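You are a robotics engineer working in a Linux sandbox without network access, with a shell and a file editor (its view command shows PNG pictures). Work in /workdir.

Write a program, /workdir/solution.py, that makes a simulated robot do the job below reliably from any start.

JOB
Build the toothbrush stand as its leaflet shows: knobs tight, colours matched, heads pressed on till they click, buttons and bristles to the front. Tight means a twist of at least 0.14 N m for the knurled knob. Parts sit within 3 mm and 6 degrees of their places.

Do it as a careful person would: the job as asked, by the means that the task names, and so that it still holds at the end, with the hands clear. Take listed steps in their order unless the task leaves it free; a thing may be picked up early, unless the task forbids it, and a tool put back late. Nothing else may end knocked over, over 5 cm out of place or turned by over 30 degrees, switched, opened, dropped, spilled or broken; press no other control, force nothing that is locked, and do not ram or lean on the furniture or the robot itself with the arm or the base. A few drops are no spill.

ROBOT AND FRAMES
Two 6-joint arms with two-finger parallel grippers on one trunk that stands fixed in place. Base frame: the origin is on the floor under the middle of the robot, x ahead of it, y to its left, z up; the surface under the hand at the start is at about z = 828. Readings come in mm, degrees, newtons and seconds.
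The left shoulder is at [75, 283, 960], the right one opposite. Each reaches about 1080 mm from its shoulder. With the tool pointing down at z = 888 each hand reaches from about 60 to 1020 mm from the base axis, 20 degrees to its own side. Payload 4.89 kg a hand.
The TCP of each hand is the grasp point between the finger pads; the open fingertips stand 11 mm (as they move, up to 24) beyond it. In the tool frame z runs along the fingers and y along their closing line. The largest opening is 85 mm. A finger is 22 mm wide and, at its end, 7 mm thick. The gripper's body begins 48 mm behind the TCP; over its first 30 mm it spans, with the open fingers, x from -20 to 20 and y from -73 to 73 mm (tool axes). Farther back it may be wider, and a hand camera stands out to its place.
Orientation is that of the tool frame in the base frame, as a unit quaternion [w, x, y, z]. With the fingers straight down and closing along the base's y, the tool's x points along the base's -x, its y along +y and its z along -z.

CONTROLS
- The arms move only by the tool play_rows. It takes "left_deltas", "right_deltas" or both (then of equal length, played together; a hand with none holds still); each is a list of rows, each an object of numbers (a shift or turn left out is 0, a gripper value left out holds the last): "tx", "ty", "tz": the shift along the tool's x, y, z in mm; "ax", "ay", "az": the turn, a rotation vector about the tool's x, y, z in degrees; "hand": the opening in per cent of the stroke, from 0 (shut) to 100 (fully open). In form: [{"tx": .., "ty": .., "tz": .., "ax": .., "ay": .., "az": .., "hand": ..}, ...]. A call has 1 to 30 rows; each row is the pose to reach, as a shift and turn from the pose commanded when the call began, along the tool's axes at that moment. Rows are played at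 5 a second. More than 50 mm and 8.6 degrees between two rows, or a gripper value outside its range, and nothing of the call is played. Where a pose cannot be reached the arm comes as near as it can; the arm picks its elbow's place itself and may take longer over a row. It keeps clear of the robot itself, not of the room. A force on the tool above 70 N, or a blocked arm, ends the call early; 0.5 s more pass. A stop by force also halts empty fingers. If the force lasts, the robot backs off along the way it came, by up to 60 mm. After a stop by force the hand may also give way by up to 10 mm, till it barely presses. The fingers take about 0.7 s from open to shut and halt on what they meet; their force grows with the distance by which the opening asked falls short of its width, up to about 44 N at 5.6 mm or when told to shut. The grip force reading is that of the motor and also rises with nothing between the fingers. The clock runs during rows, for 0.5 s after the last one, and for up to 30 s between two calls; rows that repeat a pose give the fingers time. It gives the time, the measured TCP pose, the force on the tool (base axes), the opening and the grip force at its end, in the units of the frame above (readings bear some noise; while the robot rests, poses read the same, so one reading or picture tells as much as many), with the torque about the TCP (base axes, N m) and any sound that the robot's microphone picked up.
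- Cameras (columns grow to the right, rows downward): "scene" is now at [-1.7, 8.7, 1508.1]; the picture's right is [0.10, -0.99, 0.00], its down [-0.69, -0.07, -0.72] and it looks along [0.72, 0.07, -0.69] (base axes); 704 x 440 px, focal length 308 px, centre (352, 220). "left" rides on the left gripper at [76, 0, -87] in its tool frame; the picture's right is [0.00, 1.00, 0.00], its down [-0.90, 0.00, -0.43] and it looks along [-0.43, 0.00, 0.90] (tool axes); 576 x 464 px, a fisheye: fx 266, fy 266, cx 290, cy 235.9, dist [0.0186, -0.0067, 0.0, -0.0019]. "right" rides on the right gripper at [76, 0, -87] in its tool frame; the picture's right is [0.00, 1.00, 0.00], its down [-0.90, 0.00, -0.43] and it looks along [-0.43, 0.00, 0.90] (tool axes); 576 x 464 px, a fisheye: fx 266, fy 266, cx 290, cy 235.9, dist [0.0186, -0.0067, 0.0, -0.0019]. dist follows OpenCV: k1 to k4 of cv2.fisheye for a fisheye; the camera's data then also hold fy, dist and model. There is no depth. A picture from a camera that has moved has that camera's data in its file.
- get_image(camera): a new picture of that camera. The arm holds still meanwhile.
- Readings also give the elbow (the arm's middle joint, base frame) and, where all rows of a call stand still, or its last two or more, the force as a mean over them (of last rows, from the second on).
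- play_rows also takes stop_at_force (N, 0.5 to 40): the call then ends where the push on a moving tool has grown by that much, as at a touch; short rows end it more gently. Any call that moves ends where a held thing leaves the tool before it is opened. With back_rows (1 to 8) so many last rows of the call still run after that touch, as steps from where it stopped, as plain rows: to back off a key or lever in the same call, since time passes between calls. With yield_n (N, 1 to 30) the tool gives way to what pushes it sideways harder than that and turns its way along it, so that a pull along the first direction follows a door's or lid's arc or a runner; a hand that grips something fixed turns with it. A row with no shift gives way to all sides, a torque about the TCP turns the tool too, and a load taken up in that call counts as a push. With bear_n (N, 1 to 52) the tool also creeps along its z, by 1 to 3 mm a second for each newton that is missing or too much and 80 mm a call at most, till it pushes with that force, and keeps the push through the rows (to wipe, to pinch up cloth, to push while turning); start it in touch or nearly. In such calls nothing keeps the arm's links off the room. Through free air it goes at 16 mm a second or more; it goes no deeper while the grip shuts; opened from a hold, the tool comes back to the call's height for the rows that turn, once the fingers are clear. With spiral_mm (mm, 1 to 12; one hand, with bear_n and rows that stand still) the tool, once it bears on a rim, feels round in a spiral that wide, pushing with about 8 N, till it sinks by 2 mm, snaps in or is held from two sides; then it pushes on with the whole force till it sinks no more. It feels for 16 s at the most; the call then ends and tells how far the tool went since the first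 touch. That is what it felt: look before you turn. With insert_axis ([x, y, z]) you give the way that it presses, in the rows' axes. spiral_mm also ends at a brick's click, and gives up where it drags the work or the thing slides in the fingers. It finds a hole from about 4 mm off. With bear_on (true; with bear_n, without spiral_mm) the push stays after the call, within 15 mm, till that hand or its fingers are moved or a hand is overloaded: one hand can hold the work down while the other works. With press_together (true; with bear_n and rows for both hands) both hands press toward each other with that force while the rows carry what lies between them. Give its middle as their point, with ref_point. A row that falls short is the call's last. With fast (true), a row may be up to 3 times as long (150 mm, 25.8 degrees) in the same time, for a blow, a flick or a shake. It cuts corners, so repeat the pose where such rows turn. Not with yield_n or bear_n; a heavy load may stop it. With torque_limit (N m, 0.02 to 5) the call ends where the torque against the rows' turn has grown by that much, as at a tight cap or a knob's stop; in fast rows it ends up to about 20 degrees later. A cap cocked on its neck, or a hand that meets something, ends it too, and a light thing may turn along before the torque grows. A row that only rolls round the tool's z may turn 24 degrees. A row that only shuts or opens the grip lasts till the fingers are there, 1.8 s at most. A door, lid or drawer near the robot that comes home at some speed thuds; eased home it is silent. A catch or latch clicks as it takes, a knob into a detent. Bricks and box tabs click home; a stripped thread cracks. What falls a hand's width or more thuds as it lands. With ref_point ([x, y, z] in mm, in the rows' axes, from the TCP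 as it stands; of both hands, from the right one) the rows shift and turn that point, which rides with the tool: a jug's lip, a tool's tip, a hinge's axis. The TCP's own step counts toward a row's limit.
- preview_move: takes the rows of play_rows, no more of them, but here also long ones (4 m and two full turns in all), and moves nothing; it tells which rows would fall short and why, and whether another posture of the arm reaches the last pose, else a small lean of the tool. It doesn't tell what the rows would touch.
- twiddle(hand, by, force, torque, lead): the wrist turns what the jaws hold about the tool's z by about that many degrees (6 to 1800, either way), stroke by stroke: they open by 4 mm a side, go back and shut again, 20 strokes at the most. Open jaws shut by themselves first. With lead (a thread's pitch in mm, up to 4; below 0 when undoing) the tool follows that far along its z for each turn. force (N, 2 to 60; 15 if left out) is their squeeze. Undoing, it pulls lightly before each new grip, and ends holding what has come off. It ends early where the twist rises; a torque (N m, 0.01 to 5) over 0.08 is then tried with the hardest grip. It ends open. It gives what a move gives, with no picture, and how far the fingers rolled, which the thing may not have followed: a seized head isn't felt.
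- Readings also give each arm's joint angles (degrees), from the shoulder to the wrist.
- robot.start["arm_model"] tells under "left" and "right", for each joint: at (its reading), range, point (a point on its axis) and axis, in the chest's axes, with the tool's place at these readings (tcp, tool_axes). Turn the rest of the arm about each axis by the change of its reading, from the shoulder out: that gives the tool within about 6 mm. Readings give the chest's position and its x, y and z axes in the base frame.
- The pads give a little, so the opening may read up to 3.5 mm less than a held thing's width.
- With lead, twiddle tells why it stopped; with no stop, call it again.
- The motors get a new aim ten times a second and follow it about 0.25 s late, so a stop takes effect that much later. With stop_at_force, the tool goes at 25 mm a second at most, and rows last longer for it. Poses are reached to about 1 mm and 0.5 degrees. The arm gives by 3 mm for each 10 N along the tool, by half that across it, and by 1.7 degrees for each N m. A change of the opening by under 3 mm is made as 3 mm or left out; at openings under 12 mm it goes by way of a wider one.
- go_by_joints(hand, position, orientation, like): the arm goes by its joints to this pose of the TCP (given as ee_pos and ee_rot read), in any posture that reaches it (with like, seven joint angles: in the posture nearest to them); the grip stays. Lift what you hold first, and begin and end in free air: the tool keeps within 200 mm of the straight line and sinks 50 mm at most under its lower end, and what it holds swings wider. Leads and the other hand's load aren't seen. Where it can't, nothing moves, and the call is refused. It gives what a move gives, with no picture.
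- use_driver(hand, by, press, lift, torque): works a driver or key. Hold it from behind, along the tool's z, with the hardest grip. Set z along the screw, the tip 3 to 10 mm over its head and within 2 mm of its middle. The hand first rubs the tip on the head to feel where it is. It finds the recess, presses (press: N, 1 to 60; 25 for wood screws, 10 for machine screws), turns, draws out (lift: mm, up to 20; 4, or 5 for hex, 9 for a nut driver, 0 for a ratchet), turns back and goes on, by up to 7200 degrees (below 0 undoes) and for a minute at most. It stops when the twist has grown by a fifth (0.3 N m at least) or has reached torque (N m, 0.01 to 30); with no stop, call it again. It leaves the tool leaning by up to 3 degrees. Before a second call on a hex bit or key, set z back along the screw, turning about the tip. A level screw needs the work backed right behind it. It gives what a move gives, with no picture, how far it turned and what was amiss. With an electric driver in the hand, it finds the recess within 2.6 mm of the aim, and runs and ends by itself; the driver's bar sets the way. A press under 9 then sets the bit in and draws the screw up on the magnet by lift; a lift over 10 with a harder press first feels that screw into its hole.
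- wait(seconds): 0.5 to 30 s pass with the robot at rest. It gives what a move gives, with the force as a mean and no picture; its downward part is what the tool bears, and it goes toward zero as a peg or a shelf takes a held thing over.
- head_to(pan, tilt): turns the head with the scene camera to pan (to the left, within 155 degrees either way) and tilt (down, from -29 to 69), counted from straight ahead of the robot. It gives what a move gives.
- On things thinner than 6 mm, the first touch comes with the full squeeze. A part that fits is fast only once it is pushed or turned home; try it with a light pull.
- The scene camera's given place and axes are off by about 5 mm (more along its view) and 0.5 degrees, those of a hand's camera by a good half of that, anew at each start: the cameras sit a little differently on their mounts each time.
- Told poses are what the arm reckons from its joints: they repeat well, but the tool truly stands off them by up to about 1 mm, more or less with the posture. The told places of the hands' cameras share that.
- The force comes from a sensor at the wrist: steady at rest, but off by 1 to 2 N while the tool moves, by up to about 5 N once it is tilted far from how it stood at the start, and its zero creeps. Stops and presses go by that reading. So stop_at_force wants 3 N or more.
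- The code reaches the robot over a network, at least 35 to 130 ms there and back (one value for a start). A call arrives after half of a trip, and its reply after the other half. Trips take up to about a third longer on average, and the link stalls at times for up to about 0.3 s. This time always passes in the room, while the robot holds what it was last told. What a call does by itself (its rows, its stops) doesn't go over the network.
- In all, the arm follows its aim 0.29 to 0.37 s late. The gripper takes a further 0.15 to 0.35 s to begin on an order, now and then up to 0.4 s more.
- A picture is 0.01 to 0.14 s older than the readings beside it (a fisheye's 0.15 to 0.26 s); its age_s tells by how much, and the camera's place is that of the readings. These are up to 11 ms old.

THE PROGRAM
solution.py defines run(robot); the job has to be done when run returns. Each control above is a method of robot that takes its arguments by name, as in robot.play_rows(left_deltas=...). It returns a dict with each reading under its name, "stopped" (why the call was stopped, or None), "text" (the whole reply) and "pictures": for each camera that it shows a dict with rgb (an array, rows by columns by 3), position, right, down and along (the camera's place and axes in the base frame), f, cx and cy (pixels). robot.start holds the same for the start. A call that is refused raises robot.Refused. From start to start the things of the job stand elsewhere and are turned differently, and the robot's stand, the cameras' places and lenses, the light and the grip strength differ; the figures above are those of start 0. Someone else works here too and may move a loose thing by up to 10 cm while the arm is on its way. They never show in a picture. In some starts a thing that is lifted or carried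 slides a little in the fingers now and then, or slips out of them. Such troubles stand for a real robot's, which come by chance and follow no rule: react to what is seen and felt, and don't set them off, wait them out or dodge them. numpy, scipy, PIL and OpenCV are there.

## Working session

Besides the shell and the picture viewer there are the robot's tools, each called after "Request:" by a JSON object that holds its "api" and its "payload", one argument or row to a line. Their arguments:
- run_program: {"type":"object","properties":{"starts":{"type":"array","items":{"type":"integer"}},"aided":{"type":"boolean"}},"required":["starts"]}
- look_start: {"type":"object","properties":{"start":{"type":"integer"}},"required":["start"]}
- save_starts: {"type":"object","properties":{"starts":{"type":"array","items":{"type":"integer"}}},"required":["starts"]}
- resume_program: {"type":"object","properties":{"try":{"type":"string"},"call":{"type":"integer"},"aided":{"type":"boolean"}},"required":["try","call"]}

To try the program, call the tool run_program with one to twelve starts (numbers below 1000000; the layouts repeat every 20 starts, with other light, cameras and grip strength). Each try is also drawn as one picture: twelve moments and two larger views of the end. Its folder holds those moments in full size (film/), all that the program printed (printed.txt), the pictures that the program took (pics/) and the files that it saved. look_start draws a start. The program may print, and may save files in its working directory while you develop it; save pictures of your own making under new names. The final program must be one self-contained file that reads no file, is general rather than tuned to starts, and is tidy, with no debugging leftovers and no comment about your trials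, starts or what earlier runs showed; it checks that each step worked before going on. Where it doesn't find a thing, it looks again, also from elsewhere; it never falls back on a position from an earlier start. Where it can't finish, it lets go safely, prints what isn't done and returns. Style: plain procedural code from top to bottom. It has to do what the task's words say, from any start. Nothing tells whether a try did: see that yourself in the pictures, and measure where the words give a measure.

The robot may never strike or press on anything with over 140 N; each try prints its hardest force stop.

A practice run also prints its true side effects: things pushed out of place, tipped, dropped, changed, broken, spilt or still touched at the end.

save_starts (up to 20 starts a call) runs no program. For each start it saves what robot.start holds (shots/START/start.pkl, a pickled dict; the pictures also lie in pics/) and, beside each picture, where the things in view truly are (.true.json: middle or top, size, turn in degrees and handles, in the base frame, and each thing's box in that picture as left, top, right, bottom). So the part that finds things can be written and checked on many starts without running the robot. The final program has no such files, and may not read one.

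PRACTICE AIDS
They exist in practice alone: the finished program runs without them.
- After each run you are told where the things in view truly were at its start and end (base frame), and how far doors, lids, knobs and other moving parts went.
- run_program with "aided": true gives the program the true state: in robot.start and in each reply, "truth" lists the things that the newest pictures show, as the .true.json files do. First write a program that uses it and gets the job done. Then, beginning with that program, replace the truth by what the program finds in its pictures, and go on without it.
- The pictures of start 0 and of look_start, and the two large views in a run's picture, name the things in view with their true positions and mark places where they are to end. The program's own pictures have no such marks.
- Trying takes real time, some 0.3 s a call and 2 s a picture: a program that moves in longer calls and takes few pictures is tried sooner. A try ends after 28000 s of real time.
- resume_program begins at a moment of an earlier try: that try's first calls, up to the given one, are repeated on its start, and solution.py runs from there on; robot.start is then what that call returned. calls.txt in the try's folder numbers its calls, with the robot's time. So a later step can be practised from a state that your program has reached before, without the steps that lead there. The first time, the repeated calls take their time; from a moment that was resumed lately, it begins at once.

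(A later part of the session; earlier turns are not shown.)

View /workdir/v/a.png

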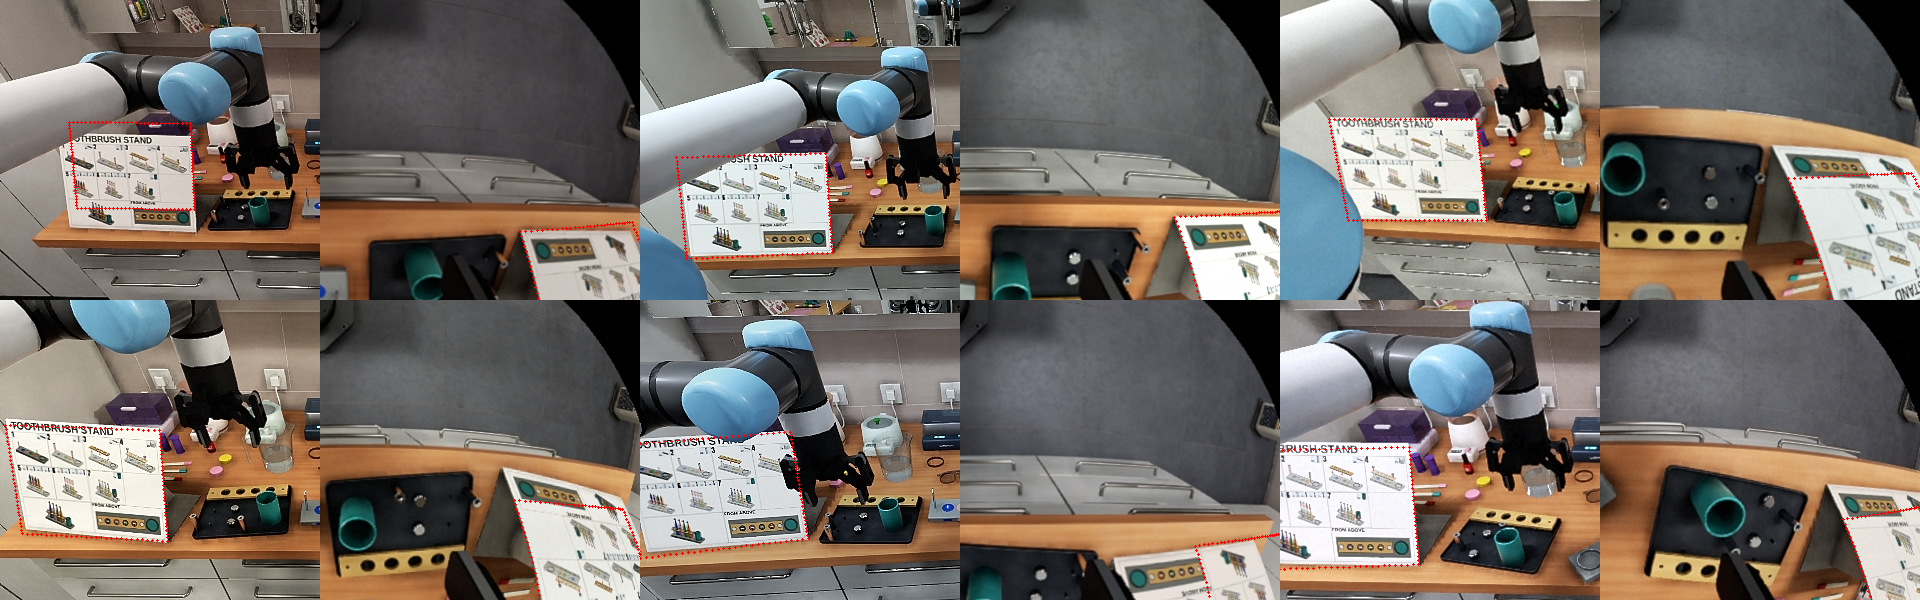

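```bash
cd /workdir; ls; ls src; wc -l src/*.py; cat build.sh; cat src/a_head.py src/b_arm.py src/c_move.py
```

```text
__pycache__
build.sh
core.py
dev_cal.py
dev_col.py
dev_geo.py
dev_reach.py
dev_truth.py
dev_truth2.py
devlib.py
explib.py
pics
runs
shots
solution.py
src
start0
t_base.py
t_data.py
t_det.py
t_leaf.py
v
a_head.py
b_arm.py
c_move.py
d_see.py
e_world.py
f_find.py
z_data.py
z_none.py
   74 src/a_head.py
   89 src/b_arm.py
  145 src/c_move.py
  207 src/d_see.py
   80 src/e_world.py
  133 src/f_find.py
   30 src/z_data.py
    1 src/z_none.py
  759 total
#!/bin/bash
# build.sh MAIN : joins the parts into solution.py
cd /workdir/src; cat [a-y]_*.py > ../core.py; cat ../core.py "$1" > ../solution.py; python3 -m py_compile ../solution.py
"""Builds the toothbrush stand: spacers, rack plate, knobs, handles, heads, beaker.

Lengths are in mm, angles in degrees, forces in N. A pose is [x, y, z, yaw, tilt]: the tool
points down, is tilted about its closing line (towards its camera's side) and then yawed.
"""
import cv2
import numpy as np
from scipy.optimize import least_squares
from scipy.spatial.transform import Rotation

# The kit. Places on the base run along it from the middle of its four discs.
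BASE_THICK = 22.5
DISCS = (-67.5, -22.5, 22.5, 67.5)
DISC_RADIUS = 18.5
RODS = (-106.0, 106.0)
ROD_HEIGHT = 74.5
RING = 159.0
PLATE_HOLE = 13.75
TRAY_FLOOR = 4.0
LEAFLET_LEAN = 33.0
SIZE = {  # radius and height
    "spacer": (7.5, 55.0), "knob": (11.0, 18.0), "beaker": (28.0, 85.0),
    "handle": (13.0, 150.0), "head": (7.0, 68.0), "plate": (24.0, 8.0),
}
COLOURS = ("blue", "pink", "green", "orange")
HUES = {  # middle hue, its tolerance, least saturation
    "blue": (225, 25, 0.40), "pink": (340, 24, 0.16), "green": (122, 30, 0.35),
    "orange": (20, 14, 0.66), "teal": (174, 18, 0.45), "bamboo": (42, 10, 0.33),
}

# The robot.
UPPER_ARM, FOREARM, ARM_OFFSET, WRIST, TOOL = 425.0, 392.2, 134.0, 100.0, 242.0
STROKE = 85.0
UP = np.array([0.0, 0.0, 1.0])

state = {}


class Trouble(Exception):
    """A step did not work."""


# ---------------------------------------------------------------- geometry

def heading(angle):
    return np.array([np.cos(np.radians(angle)), np.sin(np.radians(angle)), 0.0])


def wrap(angle):
    return (angle + 180.0) % 360.0 - 180.0


def yaw_axes(yaw):
    return np.stack([heading(yaw), heading(yaw + 90), UP], 1)


def tool_axes(pose):
    c, s = np.cos(np.radians(pose[4])), np.sin(np.radians(pose[4]))
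    return yaw_axes(pose[3]) @ np.array([[-c, 0, -s], [0, 1, 0], [s, 0, -c]])


def make_pose(point, yaw, tilt=0.0):
    return np.array([point[0], point[1], point[2], yaw, tilt], float)


def raised(pose, height):
    return pose + np.array([0, 0, height, 0, 0])


def on_base(along, height=0.0, across=0.0):
    """A point given in the frame of the stand's base; across is positive towards its back."""
    base = state["base"]
    return base["at"] + yaw_axes(base["yaw"]) @ np.array([along, across, height])


# ---------------------------------------------------------------- arm and room model

def arm_shape(hand, pose):
    """Returns the reach to spare (below 0: out of reach) and balls that cover the arm."""
    axes, shoulder = tool_axes(pose), state["shoulder"][hand]
    side = 1.0 if hand == "left" else -1.0
    wrist = pose[:3] - TOOL * axes[:, 2]
    out = wrist - shoulder
    radius = max(np.hypot(out[0], out[1]), ARM_OFFSET + 1)
    azimuth = np.degrees(np.arctan2(out[1], out[0]) + side * np.arcsin(ARM_OFFSET / radius))
    normal = heading(azimuth + 90)
    link = np.cross(axes[:, 2], normal)
    link /= np.linalg.norm(link)
    knuckle = wrist - WRIST * link
    forearm_end = knuckle + side * ARM_OFFSET * normal
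    span = forearm_end - shoulder
    length = np.linalg.norm(span)
    roll = np.degrees(np.arctan2(link @ axes[:, 1], -link @ axes[:, 0]))
    roll = abs(pose[3] - azimuth + wrap(-roll - pose[3] + azimuth))
    spare = min(UPPER_ARM + FOREARM - 6 - length, length - 250, 5 * (170 - roll))
    foot = min((length ** 2 + UPPER_ARM ** 2 - FOREARM ** 2) / (2 * length), UPPER_ARM)
    elbow = shoulder + (span * foot + np.cross(span, normal) * np.sqrt(UPPER_ARM ** 2 - foot ** 2)) / length
    centres = [wrist, knuckle, (knuckle + forearm_end) / 2]
    centres += [forearm_end + (elbow - forearm_end) * k for k in (0, 0.15, 0.3, 0.45)]
    return spare, np.c_[centres, np.full(len(centres), 56.0)]


def fingertip(opening):
    """How far the fingertips stand beyond the TCP."""
    return np.sqrt(57.15 ** 2 - (opening / 2 - 5.4) ** 2) - 32.6


def gripper_shape(opening):
    """Balls (x, y, z, radius) that cover the gripper, in the tool frame."""
    opening = round(opening)
    if opening not in state["shapes"]:
        half, tip = opening / 2, fingertip(opening)
        knee = np.array([57 + 0.11 * opening, -64 - 0.28 * opening])
        rods = [  # from (y, z), to (y, z), radius, half width
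            ((half + 3.5, tip - 3.5), (half + 3.5, tip - 36), 3.5, 8),
            ((half + 9, tip - 9), (half + 9, tip - 36), 4, 6),
            ((half + 9, tip - 43), (half + 27, tip - 51), 6.5, 9),
            ((half + 27, tip - 51), knee, 6.5, 9),
            ((half + 8, tip - 46), (14, -80), 6, 14),
            (knee, (30, -84), 6.5, 3),
            ((6, -59), (32, -84), 10, 11),
        ]
        balls = []
        for start, end, radius, width in rods:
            count = int(np.hypot(*np.subtract(end, start)) / radius) + 2
            for y, z in np.linspace(start, end, count):
                balls += [(x, s * y, z, radius) for x in (-width, 0, width) for s in (-1, 1)]
        balls += [(x, y, -110, 12) for x in (-27, 0, 27) for y in (-20, 20)]
        balls += [(0, 0, z, 41) for z in (-125, -150, -175, -200)]
        balls += [(-46, y, z, 13) for y in (-9, 9) for z in (-92, -105, -118)]
        balls += [(78, 0, -100, 21), (55, 0, -114, 11)]
        state["shapes"][opening] = np.array(balls, float)
    return state["shapes"][opening]


def block(centre, half, yaw=0.0, corner=0.0, axes=None):
    """An obstacle: a box whose upright edges may be rounded."""
    axes = yaw_axes(yaw) if axes is None else axes
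    return np.r_[centre, axes.ravel(), half, corner]


def post(foot, radius, height):
    return block(foot + UP * height / 2, (radius, radius, height / 2), corner=radius)


def distances(points, blocks):
    """Signed distance of each point from the nearest of the blocks."""
    blocks = np.asarray(blocks)
    local = np.abs((points[None] - blocks[:, None, :3]) @ blocks[:, 3:12].reshape(-1, 3, 3))
    corner = blocks[:, None, 15]
    beyond = local - blocks[:, None, 12:15]
    flat = beyond[..., :2] + corner[..., None]
    side = np.linalg.norm(np.maximum(flat, 0), axis=2) + np.minimum(flat.max(2), 0) - corner
    top = beyond[..., 2]
    return (np.hypot(np.maximum(side, 0), np.maximum(top, 0)) + np.minimum(np.maximum(side, top), 0)).min(0)


def clearance(hand, pose, balls, blocks):
    """Returns the reach to spare and the least gap between arm, gripper or load and the blocks."""
    spare, arm = arm_shape(hand, pose)
    centres = np.r_[pose[:3] + balls[:, :3] @ tool_axes(pose).T, arm[:, :3]]
    return spare, (distances(centres, blocks) - np.r_[balls[:, 3], arm[:, 3] + 10]).min()


# ---------------------------------------------------------------- moving

def call(name, **arguments):
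    reply = getattr(state["robot"], name)(**arguments)
    state["reply"] = reply
    return reply


def measured(hand):
    """The TCP's place and the tool's axes, as last read."""
    reply = state["reply"]
    w, x, y, z = reply[hand + "_ee_rot"]
    return np.array(reply[hand + "_ee_pos"], float), Rotation.from_quat([x, y, z, w]).as_matrix()


def pose_of(hand):
    place, axes = measured(hand)
    joints = state["reply"][hand + "_joint angles"]
    rough = (joints[6] - joints[0]) * (1 if hand == "left" else -1)
    yaw = rough + wrap(np.degrees(np.arctan2(-axes[0, 1], axes[1, 1])) - rough)
    return make_pose(place, yaw, np.degrees(np.arctan2(-axes[:, 2] @ heading(yaw), -axes[2, 2])))


def opening_of(hand):
    return float(np.clip(state["reply"][hand + "_opening"], 0, STROKE))


def force_on(hand):
    return np.array(state["reply"][hand + "_contact_force"], float)


def make_row(shift, turn=(0, 0, 0)):
    return dict(zip(("tx", "ty", "tz", "ax", "ay", "az"), map(float, np.r_[shift, turn])))


def play(hand, rows, **options):
    return call("play_rows", **{hand + "_deltas": rows}, **options)


def play_poses(hand, poses, opening=None, **options):
    """Plays the poses as rows; returns why the arm was stopped, or None."""
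    for first in range(0, len(poses), 30):
        place, axes = measured(hand)
        rows = [make_row(axes.T @ (pose[:3] - place),
                         Rotation.from_matrix(axes.T @ tool_axes(pose)).as_rotvec(degrees=True))
                for pose in poses[first:first + 30]]
        if opening is not None:
            rows[0]["hand"] = 100 * opening / STROKE
        if play(hand, rows, **options)["stopped"]:
            return state["reply"]["stopped"]
    return None


def spaced(waypoints, step, turn=7.0):
    """Poses along the waypoints, a step apart at most, closer together at both ends."""
    waypoints = np.array(waypoints)
    legs = np.diff(waypoints, axis=0)
    lengths = np.maximum(np.linalg.norm(legs[:, :3], axis=1) / step, np.linalg.norm(legs[:, 3:], axis=1) / turn)
    poses = []
    for start, leg, length in zip(waypoints, legs, lengths):
        count = int(np.ceil(length))
        poses += [start + leg * k / count for k in range(1, count + 1)]
    return poses or [waypoints[-1]]


def glide(hand, waypoints, opening=None, step=40.0, **options):
    """Moves through the waypoints and comes to rest; returns why it was stopped, or None."""
    start = pose_of(hand)
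    poses = [start] + spaced([start] + list(waypoints), step)
    eased = [0.7 * poses[0] + 0.3 * poses[1]] + poses[1:-1] + [0.3 * poses[-2] + 0.7 * poses[-1]]
    return play_poses(hand, eased + [poses[-1]] * 2, opening, **options)


def settle(hand, pose):
    """Takes out what is left between the pose reached and the pose wanted."""
    for _ in range(4):
        place, axes = measured(hand)
        turn = Rotation.from_matrix(axes.T @ tool_axes(pose)).magnitude()
        if np.linalg.norm(pose[:3] - place) < 0.25 and np.degrees(turn) < 0.2:
            return
        play_poses(hand, spaced([pose_of(hand), pose], 20) + [pose] * 2)


def shift(hand, by, step=8.0, **options):
    """Shifts the tool in a straight line; returns why it was stopped, or None."""
    by = measured(hand)[1].T @ np.asarray(by, float)
    count = int(np.clip(np.ceil(np.linalg.norm(by) / step), 1, 29))
    rows = [make_row(by * k / count) for k in range(1, count + 1)]
    return play(hand, rows + rows[-1:], **options)["stopped"]


def set_opening(hand, opening):
    """Opens or shuts the fingers; returns the opening reached."""
    play(hand, [{"hand": 100 * opening / STROKE}] * 3)
    return opening_of(hand)


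def within_reach(hand, pose, spare=15.0):
    """The pose, drawn in towards the shoulder as far as the arm's reach asks."""
    pose = pose.copy()
    inward = state["shoulder"][hand][:2] - pose[:2]
    for _ in range(30):
        if arm_shape(hand, pose)[0] >= spare:
            break
        pose[:2] += 10 * inward / np.linalg.norm(inward)
    return pose


def travel(hand, goal, opening=None, load=None):
    """Goes to the goal by a way that keeps arm, gripper and load clear of everything known."""
    start, blocks = pose_of(hand), obstacles()
    balls = gripper_shape(opening_of(hand))
    if opening is not None:
        balls = np.r_[balls, gripper_shape(opening)]
    if load is not None:
        balls = np.r_[balls, load]
    ends = [clearance(hand, pose, balls, blocks) for pose in (start, goal)]
    least_spare = min(0.0, ends[0][0], ends[1][0]) - 1
    ways = [[goal]]
    for height in max(start[2], goal[2]) + np.array([0, 25, 50, 80, 120, 160, 220]):
        above = [within_reach(hand, raised(pose, height - pose[2]), 3) for pose in (start, goal)]
        middle = (above[0] + above[1]) / 2
        middle[:2] += 0.2 * (state["shoulder"][hand][:2] * (1, 0) - middle[:2])
        ways += [above + [goal], [above[0], middle, above[1], goal]]
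    best = (-np.inf, None)
    for way in ways:
        worst = np.inf
        for pose in spaced([start] + way, 12, 6):
            spare, gap = clearance(hand, pose, balls, blocks)
            wanted = min([25.0] + [end[1] + 0.15 * np.linalg.norm(pose[:3] - at[:3])
                                   for end, at in zip(ends, (start, goal))])
            worst = min(worst, gap - wanted, -100 if spare < least_spare else np.inf)
            if worst <= best[0]:
                break
        if worst > best[0]:
            best = (worst, way)
        if best[0] > -1:
            break
    if best[0] < -18:
        raise Trouble("no clear way for the %s hand" % hand)
    stopped = glide(hand, best[1], opening, 40 if load is None else 30)
    if stopped:
        raise Trouble("the %s hand was stopped on its way: %s" % (hand, stopped))
```

```bash
cd /workdir; cat src/d_see.py src/e_world.py
```

```text
# ---------------------------------------------------------------- pictures

def make_view(picture):
    axes = np.stack([picture["right"], picture["down"], picture["along"]], 1)
    rgb = picture["rgb"].astype(np.float32) / 255
    view = {"rgb": rgb, "told": (np.array(picture["position"], float), axes),
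            "focal": np.array([picture["f"], picture.get("fy", picture["f"])]),
            "centre": np.array([picture["cx"], picture["cy"]]),
            "dist": picture["dist"] if picture.get("model") == "fisheye" else None,
            "free": np.ones(rgb.shape[:2], np.float32)}
    return mounted(view, np.zeros(6))


def mounted(view, error):
    """The view with its camera shifted and turned on its mount by the given error."""
    place, axes = view["told"]
    return dict(view, place=place + axes @ error[:3],
                axes=axes @ Rotation.from_rotvec(error[3:], degrees=True).as_matrix())


def project(view, points):
    local = (np.asarray(points) - view["place"]) @ view["axes"]
    if view["dist"] is None:
        scale = 1 / np.maximum(local[..., 2], 1e-3)
    else:
        radius = np.hypot(local[..., 0], local[..., 1]) + 1e-9
        angle = np.minimum(np.arctan2(radius, local[..., 2]), 1.6)
        scale = angle * np.polyval(np.r_[view["dist"][::-1], 1], angle ** 2) / radius
    return view["centre"] + view["focal"] * local[..., :2] * scale[..., None]


def sample(view, points, layer="rgb"):
    """What the picture shows at a grid (rows by columns by 3) of points in the room."""
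    pixels = project(view, points).astype(np.float32)
    mode = cv2.INTER_CUBIC if layer == "rgb" else cv2.INTER_LINEAR
    return cv2.remap(view[layer], pixels[..., 0], pixels[..., 1], mode)


def cover(view, centres, radii):
    """Marks the pixels that the given balls hide."""
    ranges = np.linalg.norm(centres - view["place"], axis=1)
    for pixel, radius, distance in zip(project(view, centres), radii, ranges):
        if distance > 1.5 * radius:
            size = view["focal"][0] * np.arcsin(radius / distance)
            cv2.circle(view["free"], (int(pixel[0]), int(pixel[1])), int(1.1 * size + 3), 0.0, -1)


def hand_view(hand, picture):
    view = mounted(make_view(picture), state["mount"][hand])
    view["tool"] = place, axes = measured(hand)
    rows, columns = np.indices(view["free"].shape)
    view["free"][np.hypot(columns - view["centre"][0], rows - view["centre"][1]) > 1.06 * view["focal"][0]] = 0
    balls = gripper_shape(opening_of(hand))
    balls = balls[balls[:, 0] < 40]
    cover(view, place + balls[:, :3] @ axes.T, balls[:, 3])
    return view


def look(camera):
    picture = state["robot"].get_image(camera=camera)["pictures"][camera]
    return make_view(picture) if camera == "scene" else hand_view(camera, picture)


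def level_grid(centre, half_x, half_y, cell):
    """Points of a level plane; rows run along x and columns along y."""
    x, y = np.meshgrid(np.arange(-half_x, half_x + cell / 2, cell),
                       np.arange(-half_y, half_y + cell / 2, cell), indexing="ij")
    return np.stack([x, y, 0 * x], -1) + centre


def shade(rgb, name):
    """From 0 to 1: how well the pixels fit a named colour."""
    hue, saturation, value = np.moveaxis(cv2.cvtColor(np.clip(rgb, 1e-3, 1).astype(np.float32), cv2.COLOR_RGB2HSV), -1, 0)
    if name == "black":
        return np.clip((0.24 - value) / 0.08, 0, 1)
    if name == "grey":
        return np.clip((0.32 - saturation) / 0.1, 0, 1) * np.clip((value - 0.15) / 0.06, 0, 1)
    if name == "white":
        return np.clip((0.30 - saturation) / 0.1, 0, 1) * np.clip((value - 0.40) / 0.15, 0, 1)
    middle, tolerance, least = HUES[name]
    return (np.clip((tolerance - np.abs(wrap(hue - middle))) / 4 + 0.5, 0, 1)
            * np.clip((saturation - least) / 0.1 + 0.5, 0, 1) * np.clip((value - 0.06) / 0.05, 0, 1))


def smooth(layer, sigma):
    return cv2.GaussianBlur(layer.astype(np.float32), (0, 0), sigma)


def match(grid, probes, yaws):
    """Finds a pattern on a level grid. A probe is (layer, along, across); returns place, yaw, mean."""
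    cell = grid[1, 0, 0] - grid[0, 0, 0]
    pad = int(max(np.hypot(along, across) for _, along, across in probes) / cell) + 2
    padded = {id(layer): np.pad(layer, pad) for layer, _, _ in probes}
    rows, columns = grid.shape[:2]
    best = (None, 0.0, -np.inf)
    for yaw in yaws:
        total = np.zeros((rows, columns), np.float32)
        for layer, along, across in probes:
            i, j = np.round((along * heading(yaw) + across * heading(yaw + 90))[:2] / cell).astype(int) + pad
            total += padded[id(layer)][i:i + rows, j:j + columns]
        if total.max() / len(probes) > best[2]:
            best = (grid.reshape(-1, 3)[total.argmax()].copy(), float(yaw), total.max() / len(probes))
    return best


def ring_points(centre, radius, count):
    """Points of a level circle, with their outward normals."""
    normals = np.array([heading(360 * k / count) for k in range(count)])
    return centre + radius * normals, normals


def find_edges(view, points, normals, reach, inside):
    """Looks along each normal for the edge where the colour `inside` ends.

    Returns the edge points and which of them were seen clearly.
    """
    steps = np.arange(-reach - 1.5, reach + 1.51, 0.15)
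    grid = points[:, None] + normals[:, None] * steps[None, :, None]
    rgb = sample(view, grid)
    inner, outer = rgb[:, :8].mean(1), rgb[:, -8:].mean(1)
    change = outer - inner
    contrast = np.linalg.norm(change, axis=1) + 1e-6
    mix = ((rgb - inner[:, None]) * change[:, None]).sum(2) / contrast[:, None] ** 2
    slope = cv2.GaussianBlur(np.gradient(mix, axis=1).astype(np.float32), (15, 1), 3)
    peak = slope.max(1, keepdims=True)
    near = np.abs(steps[None] - steps[slope.argmax(1)][:, None]) < 2.0
    weight = np.maximum(slope - 0.3 * peak, 0) * near + 1e-9
    offsets = (weight * steps).sum(1) / weight.sum(1)
    fits_in, fits_out = shade(inner[None], inside)[0], shade(outer[None], inside)[0]
    clear = (fits_in > 0.4) & (contrast > 0.06) & (fits_out < fits_in + 0.01) & (sample(view, grid, "free").min(1) > 0.9)
    return points + normals * offsets[:, None], clear


def fit_circle(view, centre, radius, inside, reaches=(6, 3, 2)):
    """Fits a level circle to a colour's edge; returns its centre, radius and the share that fits."""
    centre = np.array(centre, float)
    for reach in reaches:
        edges, clear = find_edges(view, *ring_points(centre, radius, 48), reach, inside)
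        if clear.sum() < 10:
            return centre, radius, 0.0
        fit = least_squares(lambda q: np.hypot(*(edges[clear, :2] - q[:2]).T) - q[2],
                            np.r_[centre[:2], radius], loss="cauchy", f_scale=0.1 * reach)
        centre[:2], radius = fit.x[:2], fit.x[2]
    return centre, radius, (np.abs(fit.fun) < 0.6).sum() / 48


# ---------------------------------------------------------------- finding the base

def spot_base(view):
    """Looks for four coloured discs in a row on grey; returns the base or None."""
    grid = level_grid((720, 20, state["table"] + BASE_THICK), 330, 480, 3.0)
    rgb, free = sample(view, grid), sample(view, grid, "free")
    colours = {name: smooth(shade(rgb, name) * free, 2) for name in COLOURS}
    coloured, grey = np.max(list(colours.values()), 0), smooth(shade(rgb, "grey") * free, 1)
    probes = [(coloured, along + dx, dy) for along in DISCS for dx, dy in ((-8, 0), (8, 0), (0, -8), (0, 8))]
    probes += [(grey, along, across) for along in (-100, -45, 0, 45, 100, 140, 180) for across in (-30, 30)]
    at, yaw, score = match(grid, probes, range(0, 360, 2))
    base = {"at": at, "yaw": wrap(yaw)}
    spots = [np.round((at + along * heading(yaw) - grid[0, 0])[:2] / 3).astype(int) for along in DISCS]
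    spots = np.clip(spots, 0, np.array(grey.shape) - 1)
    base["colours"] = [max(COLOURS, key=lambda name: colours[name][i, j]) for i, j in spots]
    return base if score > 0.6 and len(set(base["colours"])) == 4 else None


def disc_centres(view, reaches=(6, 3, 2)):
    """The centres of the discs that are seen well, by their index."""
    found = {}
    for index, (along, colour) in enumerate(zip(DISCS, state["base"]["colours"])):
        centre, radius, share = fit_circle(view, on_base(along), DISC_RADIUS, colour, reaches)
        if share > 0.6 and abs(radius - DISC_RADIUS) < 1.5:
            found[index] = centre
    return found


def fit_row(places, points):
    """Middle and yaw of a row whose members, at the given places along it, are at the points."""
    places, points = np.array(places, float), np.array(points)
    direction = (places - places.mean()) @ (points - points.mean(0))
    yaw = np.degrees(np.arctan2(direction[1], direction[0]))
    return points.mean(0) - places.mean() * heading(yaw), yaw


def fit_mount(hand, views):
    """Finds how the camera sits on its mount, and where the base is, from views of the discs."""
    base, error = state["base"], state["mount"][hand]
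    for reaches in ((7, 4, 2), (3, 2)):
        seen = []
        for view in views:
            view = mounted(view, error)
            seen += [(view, DISCS[k], project(view, centre)) for k, centre in disc_centres(view, reaches).items()]
        if len(seen) < 2.5 * len(views):
            return False

        def misses(q):
            pixels = [project(mounted(view, q[4:]), q[:3] + along * heading(q[3])) - pixel
                      for view, along, pixel in seen]
            return np.r_[np.ravel(pixels), q[4:7] * 0.1, q[7:] * 1.0]

        fit = least_squares(misses, np.r_[base["at"], base["yaw"], error], loss="soft_l1", f_scale=0.3)
        base["at"], base["yaw"], error = fit.x[:3], fit.x[3], fit.x[4:]
    if np.percentile(np.abs(fit.fun), 90) > 0.7:
        return False
    state["mount"][hand] = error
    state["level"][hand] = base["at"][2] - BASE_THICK
    return True


# ---------------------------------------------------------------- what stands where

def parts_of(kind, **having):
    return [part for part in state["parts"]
            if part["kind"] == kind and all(part.get(key) == value for key, value in having.items())]


def part_blocks(part):
    radius, height = SIZE[part["kind"]]
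    at = part["at"]
    if part["kind"] == "plate":
        return [block(at + UP * height / 2, (120, radius, height / 2), part["yaw"])]
    if part["kind"] == "handle":
        return [post(at, radius, 116), post(at, 11, 130), post(at, 2.5, height)]
    if part["kind"] == "head":
        return [post(at, radius, height), block(at + UP * 61 + 6 * heading(part["yaw"] - 90), (7, 5, 7), part["yaw"])]
    return [post(at, radius, height)]


def obstacles(without=None):
    """Everything known that the hands have to keep clear of."""
    table = state["table"]
    blocks = [block((900, 0, table - 200), (520, 1500, 200))]
    if "base" in state:
        blocks.append(block(on_base(36, -BASE_THICK / 2), (162, 45, BASE_THICK / 2), state["base"]["yaw"]))
        blocks += [post(on_base(along), 3, ROD_HEIGHT) for along in RODS]
        blocks.append(post(on_base(RING), 32, 5))
    for part in state["parts"]:
        if part is not without and not part.get("held"):
            blocks += part_blocks(part)
    for tray in state["trays"].values():
        axes, height = yaw_axes(tray["yaw"]), tray["height"]
        for centre, half in (((128, 0), (2, 100)), ((0, 98), (130, 2))):
            blocks += [block(np.r_[tray["at"][:2], table + height / 2] + sign * axes[:, :2] @ centre,
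                             np.r_[half, height / 2], tray["yaw"]) for sign in (-1, 1)]
        blocks.append(block(np.r_[tray["at"][:2], table + 110] + 260 * axes[:, 1], (300, 100, 110), tray["yaw"]))
    if "leaflet" in state:
        axes = yaw_axes(state["leaflet"]["yaw"]) @ Rotation.from_euler("x", 90 - LEAFLET_LEAN, degrees=True).as_matrix()
        blocks.append(block(state["leaflet"]["at"] + axes @ (-210, 148, -8), (215, 156, 14), axes=axes))
    return blocks


def park(hand):
    travel(hand, make_pose((380, 400 if hand == "left" else -400, state["table"] + 320), 0))


def viewpoint(hand, point, distance, yaw, tilt=0.0, load=None):
    """A free pose within reach whose tool points at the point from about that far away."""
    pose = make_pose(point, yaw, tilt)
    pose[:3] -= distance * tool_axes(pose)[:, 2]
    blocks = obstacles()
    balls = gripper_shape(STROKE) if load is None else np.r_[gripper_shape(opening_of(hand)), load]
    for height in range(0, 200, 15):
        tried = within_reach(hand, raised(pose, height), 25)
        if clearance(hand, tried, balls, blocks)[1] > 22:
            break
    return tried


def calibrate(hand):
    """Looks at the discs from many sides to find the camera's true place on the hand."""
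    views = []
    side = 1 if hand == "left" else -1
    for yaw, tilt, distance in ((0, 0, 170), (0, -28, 140), (70, 0, 115), (100, 22, 120),
                                (0, 12, 115), (-70, 25, 120), (-120, 0, 115), (-40, -15, 125)):
        travel(hand, viewpoint(hand, on_base(0), distance, side * yaw, tilt), STROKE)
        views.append(look(hand))
        if len(views) == 1:
            state["base"] = spot_base(views[0]) or state["base"]
    return fit_mount(hand, views)


def begin(robot):
    state.clear()
    start, hands = robot.start, ("left", "right")
    state.update(robot=robot, reply=start, shapes={}, parts=[], trays={}, level={}, table=828.0,
                 mount={hand: np.zeros(6) for hand in hands},
                 shoulder={hand: np.add(start["chest position"], start["arm_model"][hand]["point"][0]) for hand in hands})
```

```bash
cd /workdir; cat src/f_find.py src/z_data.py; cat t_data.py t_leaf.py devlib.py dev_truth2.py t_base.py
```

```text
# ---------------------------------------------------------------- finding the parts

def layers(views, grid, names):
    """For each colour, how well it fits at the grid's points, averaged over the views that see them."""
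    totals, seen = {name: 0.0 for name in names}, 0.0
    for view in views:
        rgb, free = sample(view, grid), sample(view, grid, "free")
        seen = seen + free
        for name in names:
            totals[name] = totals[name] + shade(rgb, name) * free
    return [smooth((totals[name] + 0.03) / (seen + 0.1), 1) for name in names]


def spot_leaflet(view, near):
    """The lower right corner of the leaflet, which leans back to the left of the given point."""
    probes = []
    for height in (6, 30, 60, 90, 120):
        grid = level_grid(np.r_[near[:2] + (-60, 300), state["table"] + height], 220, 280, 3.0)
        white, = layers([view], grid, ["white"])
        other, back = 1 - white, height * np.tan(np.radians(LEAFLET_LEAN))
        probes += [(white, -6, back), (white, -12, back), (other, 6, back), (other, 14, back)]
        if height == 6:
            probes += [(layer, -along, across) for along in (30, 60, 100, 140)
                       for layer, across in ((white, back), (other, -12))]
    at, yaw, score = match(grid, probes, range(-102, -77, 2))
    return {"at": np.r_[at[:2], state["table"]], "yaw": yaw} if score > 0.72 else None


def spot_tray(views, near, colour, height):
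    """A tray of the given colour and height."""
    grid = level_grid(np.r_[near[:2], state["table"] + height - 4], 270, 300, 3.0)
    inside, = layers(views, grid, [colour])
    outside = 1 - inside
    rim = [(sign * 130, across, sign, 0) for sign in (-1, 1) for across in (-80, -50, -20, 10, 30)]
    rim += [(along, -100, 0, -1) for along in range(-105, 106, 30)]
    probes = [(layer, along + out * x, across + out * y)
              for along, across, x, y in rim for layer, out in ((inside, -4), (outside, 6))]
    at, yaw, score = match(grid, probes, range(-120, -59, 2))
    return {"at": at, "yaw": yaw, "height": height} if score > 0.7 else None


def plate_outline():
    """Points on the plate's edges, in its own frame, with the normals that leave the wood."""
    points = [(along, side * 24.0, 0) for along in np.arange(-112, 113, 7.0) for side in (-1, 1)]
    normals = [(0, np.sign(point[1]), 0) for point in points]
    for across in np.arange(-18, 19, 3.0):
        points += [(-120, across, 0), (120, across, 0)]
        normals += [(-1, 0, 0), (1, 0, 0)]
    for along in DISCS:
        rim, outward = ring_points(np.array([along, 0, 0]), PLATE_HOLE, 24)
        points += list(rim)
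        normals += list(-outward)
    return np.array(points, float), np.array(normals, float)


def fit_plate(view, top, yaw, level=True):
    """Fits the plate's upper face to the picture. Returns its middle, its axes and the share that fits.

    Only edges whose walls are turned away from the camera count. With level off, the plate
    may also have sunk and dipped at one end.
    """
    outline, outward = plate_outline()

    def frame(q):
        return yaw_axes(q[3]) @ Rotation.from_euler("y", q[4], degrees=True).as_matrix()

    guess = np.r_[top, yaw, 0.0]
    found, share = guess.copy(), 0.0
    stiffness = np.array([0, 0, 30, 0, 30] if level else [0, 0, 0.05, 0, 0.05])
    for reach in (5, 3, 2, 2):
        points, normals = found[:3] + outline @ frame(found).T, outward @ frame(found).T
        edges, clear = find_edges(view, points, normals, reach, "bamboo")
        sight = view["place"] - points
        shown = ((sight * normals).sum(1) < 0.06 * sight[:, 2]) & (sample(view, points[None], "free")[0] > 0.9)
        clear &= shown
        if clear.sum() < 15:
            return found[:3], frame(found), 0.0
        rays = edges[clear] - view["place"]

        def misses(q):
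            axes = frame(q)
            hits = view["place"] + rays * (((q[:3] - view["place"]) @ axes[:, 2]) / (rays @ axes[:, 2]))[:, None]
            return np.r_[(((hits - q[:3]) @ axes - outline[clear]) * outward[clear]).sum(1), (q - guess) * stiffness]

        fit = least_squares(misses, found, loss="cauchy", f_scale=0.15 * reach)
        found, share = fit.x, (np.abs(fit.fun[:-5]) < 0.7).sum() / shown.sum()
    return found[:3], frame(found), share


def spot_plate(view, near, top, spread=150):
    """The plate, if its upper face lies level at that height."""
    grid = level_grid(np.r_[near[:2], top], spread + 125, spread + 125, 2.5)
    wood, = layers([view], grid, ["bamboo"])
    other = 1 - wood
    probes = [(wood, along, across) for along in (-115, -92, -45, 0, 45, 92, 115) for across in (-19, 19)]
    probes += [(other, along, across) for along in (-92, -30, 30, 92) for across in (-31, 31)]
    probes += [(other, along, across) for along in (-127, 127) + DISCS for across in (-4, 4)]
    at, yaw, score = match(grid, probes, range(-180, 0, 2))
    if score < 0.7:
        return None
    at, axes, share = fit_plate(view, at, yaw)
    return {"at": at - UP * 8, "yaw": np.degrees(np.arctan2(axes[1, 0], axes[0, 0]))} if share > 0.45 else None


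def tops(views, grid):
    """The brightness, without colour, of what lies level on the grid, averaged over the views."""
    total, seen = 0.0, 0.0
    for view in views:
        free = sample(view, grid, "free")
        total, seen = total + np.sqrt(np.clip(sample(view, grid).min(2), 0, 0.75)) * free, seen + free
    return ((total + 0.01) / (seen + 0.04)).astype(np.float32)


def match_top(views, kind, centre, spread, cell):
    """Places on a level plane that look like the shiny top of a spacer or knob, the best first."""
    inner, outer = (3.7, 7.5) if kind == "spacer" else (-1, 9.5)
    size = outer + 3
    radii = np.linalg.norm(level_grid(np.zeros(3), size, size, cell), axis=2)
    pattern = (np.clip(outer - radii + 0.5, 0, 1) * np.clip(radii - inner + 0.5, 0, 1)).astype(np.float32)
    grid = level_grid(centre, spread + size, spread + size, cell)
    picture, edge = tops(views, grid), len(pattern) // 2
    pattern -= pattern.mean()
    contrast = cv2.matchTemplate(picture, pattern, cv2.TM_CCORR) / (pattern ** 2).sum()
    score = cv2.matchTemplate(picture, pattern, cv2.TM_CCOEFF_NORMED) * np.clip(contrast / 0.12, 0, 1)
    places = grid[edge:edge + score.shape[0], edge:edge + score.shape[1]]
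    found = []
    for _ in range(4):
        best = places.reshape(-1, 3)[score.argmax()].copy()
        found.append((best, float(score.max())))
        score[np.linalg.norm(places - best, axis=2) < 2 * outer] = -1
    return found

import pickle
def keep(name,view):
    view=dict(view); view['rgb']=(view['rgb']*255).round().astype(np.uint8); view['free']=view['free'].astype(np.uint8)
    KEPT[name]=view
KEPT={}
def run(robot):
    begin(robot); KEPT.clear()
    T=robot.start['truth']
    get=lambda n:[t for t in T if n in t['name']]
    state['base']=spot_base(make_view(robot.start['pictures']['scene']))
    plate=np.array(get('plate')[0]['centre']); py=get('plate')[0]['yaw']
    tray=plate-65*heading(py+90)
    H=np.mean([t['centre'] for t in get('handle')],0); hy=get('handle')[0]['yaw']
    for t in get('handle'): state['parts'].append(dict(kind='handle',at=np.array(t['centre'])-[0,0,75],yaw=t['yaw']))
    for t in get('beaker'): state['parts'].append(dict(kind='beaker',at=np.array(t['centre'])-[0,0,42],yaw=t['yaw']))
    state['leaflet']=dict(at=np.r_[tray[:2]+[-105,140],828],yaw=-90)
    park('right')
    print(calibrate('left'),state['mount']['left'].round(2),state['base'])
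    for n,(pt,dist,yaw,tilt) in dict(a=(on_base(0)*[1,0,1]+[0,state['base']['at'][1]+200,0],240,0,0),b=(tray+[60,0,0],200,0,0),c=(tray+[0,0,0],130,0,0),d=(tray+[0,0,0],130,90,0),e=(tray+[0,-20,0],130,-90,10)).items():
        travel('left',viewpoint('left',pt,dist,yaw,tilt)); keep('L'+n,look('left'))
    for k,t in enumerate(get('spacer')+get('knob')):
        top=np.array(t['centre'])+[0,0,t['size'][2]/2]
        pose=make_pose(top+[0,0,70],90 if top[1]>tray[1]+30 else 0)
        pose[2]=max(pose[2],955)
        travel('left',pose,40); keep('P%d'%k,look('left')); KEPT['P%d'%k]['truth']=call('wait',seconds=.5)['truth']
    park('left')
    print(calibrate('right'),state['mount']['right'].round(2),state['base'])
    for n,(pt,dist,yaw,tilt) in dict(a=(on_base(0)*[1,0,1]+[0,state['base']['at'][1]-300,0],260,0,0),b=(H+[-40,0,-50],200,0,0),c=(H+[-60,0,0],160,0,-30),d=(H+[0,0,0],120,-90,0)).items():
        travel('right',viewpoint('right',pt,dist,yaw,tilt),85); keep('R'+n,look('right'))
    pickle.dump(dict(views=KEPT,truth=T,base=state['base'],mount=state['mount'],level=state['level']),open('data.pkl','wb'))
import core as C, numpy as np, pickle, glob, cv2, time
from t_base import setup
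from devlib import start
def datasets():
    for d in ['006_start4','007_start8','007_start12','007_start17','007_start18']:
        D=pickle.load(open(f'runs/{d}/data.pkl','rb')); s=int(d.split('start')[1]); setup(start(s))
        C.state.update(base=D['base'],mount=D['mount'],level=D['level'],parts=[],trays={})
        for v in D['views'].values(): v['rgb']=v['rgb'].astype(np.float32)/255; v['free']=v['free'].astype(np.float32)
        D['get']=lambda n,D=D:[t for t in D['truth'] if n in t['name']]
        yield s,D
def show(rgb,g=0.7): return (255*np.clip(rgb,0,1)**g).astype(np.uint8)[:,:,::-1].copy()
if __name__=='__main__':
  rows=[]
  for s,D in datasets():
    for t in D['get']('spacer')[:1]+D['get']('knob')[:1]:
        top=np.array(t['centre'])+[0,0,t['size'][2]/2]
        rows.append(np.hstack([show(C.sample(v,C.level_grid(top,16,16,.25)))[::-1,::-1] for k,v in D['views'].items() if k[0]!='R']))
  cv2.imwrite('v/a.png',np.vstack(rows))
from t_data import *
from dev_truth2 import load as truth
ims=[]
for s in range(20):
    st=start(s); setup(st); pl=[t for t in truth(s) if 'plate' in t['name']][0]; tray=np.array(pl['centre'])-65*C.heading(pl['yaw']+90)
    out=[]
    for cam in('scene','left'):
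        v=C.make_view(st['pictures'][cam]) if cam=='scene' else C.hand_view(cam,st['pictures'][cam])
        r=C.spot_leaflet(v,tray); out.append(None if r is None else ((r['at']-tray)[:2].round().tolist(),r['yaw']))
        if r and s in(2,4,7,8,11,17):
            C.state.update(leaflet=r,parts=[],trays={}); B=C.obstacles()[-1]; A=B[3:12].reshape(3,3); im=show(v['rgb'],1)
            cs=np.array([[-420,0,0],[0,0,0],[0,297,0],[-420,297,0],[-420,0,0]])
            P=np.concatenate([np.linspace(cs[i],cs[i+1],30) for i in range(4)])@A.T+r['at']
            for u in C.project(v,P): cv2.circle(im,(int(u[0]),int(u[1])),1,(0,0,255),-1)
            ims.append(im[20:320,:320] if cam=='scene' else im[20:320,256:])
    print(s,out)
while len(ims)%6: ims.append(ims[0]*0)
cv2.imwrite('v/a.png',np.vstack([np.hstack(ims[i:i+6]) for i in range(0,len(ims),6)]))
import numpy as np, cv2, json, pickle
def ray(p,u,v):
    x=(u-p['cx'])/p['f']; y=(v-p['cy'])/p.get('fy',p['f'])
    if p.get('model')=='fisheye':
        r=np.hypot(x,y); k=p['dist']; t=r
        for _ in range(10): t=r/(1+k[0]*t**2+k[1]*t**4+k[2]*t**6+k[3]*t**8)
        d=np.array([np.sin(t)*x/max(r,1e-9),np.sin(t)*y/max(r,1e-9),np.cos(t)])
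    else: d=np.array([x,y,1.])
    return d[0]*np.array(p['right'])+d[1]*np.array(p['down'])+d[2]*np.array(p['along'])
def hit(p,u,v,z):
    d=ray(p,u,v); o=np.array(p['position']); return o+d*(z-o[2])/d[2]
def start(s): return pickle.load(open(f'/workdir/shots/{s}/start.pkl','rb'))
def load(path):
    p=json.load(open(path+'.json'))
    for k in ('position','right','down','along','dist'):
        if k in p: p[k]=np.array(p[k],float)
    p['rgb']=cv2.imread(path+'.png')[:,:,::-1].copy()
    return p
def proj(p,X):
    d=np.asarray(X,float)-p['position']
    x,y,z=d@p['right'],d@p['down'],d@p['along']
    if p.get('model')=='fisheye':
        r=np.hypot(x,y)+1e-9; t=np.arctan2(r,z); k=p['dist']
        s=t*(1+k[0]*t**2+k[1]*t**4+k[2]*t**6+k[3]*t**8)/r
    else: s=1/np.maximum(z,1e-3)
    return np.stack([p['cx']+p['f']*x*s,p['cy']+p.get('fy',p['f'])*y*s],-1)
def plane(p,o,a,b,na,nb,res=4,grid=10):
    A=np.arange(-na,na,1/res); B=np.arange(-nb,nb,1/res)
    X=np.array(o,float)+A[None,:,None]*np.array(a,float)+B[:,None,None]*np.array(b,float)
    uv=proj(p,X).astype(np.float32)
    im=cv2.remap(p['rgb'],uv[...,0],uv[...,1],cv2.INTER_CUBIC)[:,:,::-1].copy()
    if grid:
        for g in range(-(int(na)//grid)*grid,int(na)+1,grid):
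            x=int((g+na)*res); cv2.line(im,(x,0),(x,8),(0,255,255),1)
            if g%(2*grid)==0: cv2.putText(im,str(g),(x-10,20),0,0.35,(0,255,255),1)
        for g in range(-(int(nb)//grid)*grid,int(nb)+1,grid):
            y=int((g+nb)*res); cv2.line(im,(0,y),(8,y),(0,255,255),1); cv2.putText(im,str(-g),(10,y+4),0,0.35,(0,255,255),1)
    return im
import json,pickle,numpy as np
def load(s):
    T={}
    for c in ['scene','left','right']:
        for t in json.load(open(f'shots/{s}/pics/000_{c}.true.json'))['things']:
            T[(t['name'],tuple(t['centre']))]=t
    return [T[k] for k in sorted(T)]
if __name__=='__main__':
  for s in range(20):
    T=load(s)
    st=pickle.load(open(f'shots/{s}/start.pkl','rb'))
    out=[f'{s:2d}']
    for t in T:
        n=t['name']
        if 'brush h' in n and not n.startswith('pink'): continue
        ab={'bamboo rack plate':'PL','knurled knob':'K','rinsing beaker':'BK','spacer tube':'S','stand parts tray':'TR','toothbrush stand base':'BASE','toothbrush tray':'TT','pink brush handle':'pH','pink brush head':'ph'}.get(n,n)
        out.append(f"{ab}({t['centre'][0]:.0f},{t['centre'][1]:.0f}"+(f",y{t['yaw']:.0f}" if ab in('PL','BASE','pH','ph') else '')+(f",T{t['tilt']}" if t['tilt'] else '')+')')
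    print(' '.join(out))
    print('     ',[ (t['name'][:2]+t['name'][-3:]) for t in sorted([t for t in T if 'brush h' in t['name']],key=lambda t:(t['name'][-1],t['centre'][1]))], set((t['name'].split()[-1],tuple(t['size']),tuple(t['foot_top_z'])) for t in T) if s in (0,7,13) else '')
import core as C, numpy as np, time
from devlib import start
from dev_truth2 import load as truth
def setup(st):
    C.state.clear(); C.state.update(reply=st,shapes={},table=828.,mount={h:np.zeros(6) for h in('left','right')},level={},
      shoulder={h:np.array(st['chest position'])+np.array(st['arm_model'][h]['point'][0]) for h in('left','right')})
if __name__=='__main__':
  for s in range(20):
    st=start(s); setup(st); b=[t for t in truth(s) if 'base' in t['name']][0]
    c=np.r_[b['centre'][:2],850.5]-36*C.heading(b['yaw']); out=[]
    for cam in('scene','left','right'):
        v=C.make_view(st['pictures'][cam]) if cam=='scene' else C.hand_view(cam,st['pictures'][cam])
        t=time.time(); r=C.spot_base(v)
        out.append('none' if r is None else f"{(r['at']-c)[:2].round()} {C.wrap(r['yaw']-b['yaw']):.0f} {''.join(x[0] for x in r['colours'])}")
    print(s,out,round(time.time()-t,2), [(C.pose_of(h).round(1)[3:], np.round(C.arm_shape(h,C.pose_of(h))[1][3,:3])) for h in('left',)] if s<2 else '')
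```

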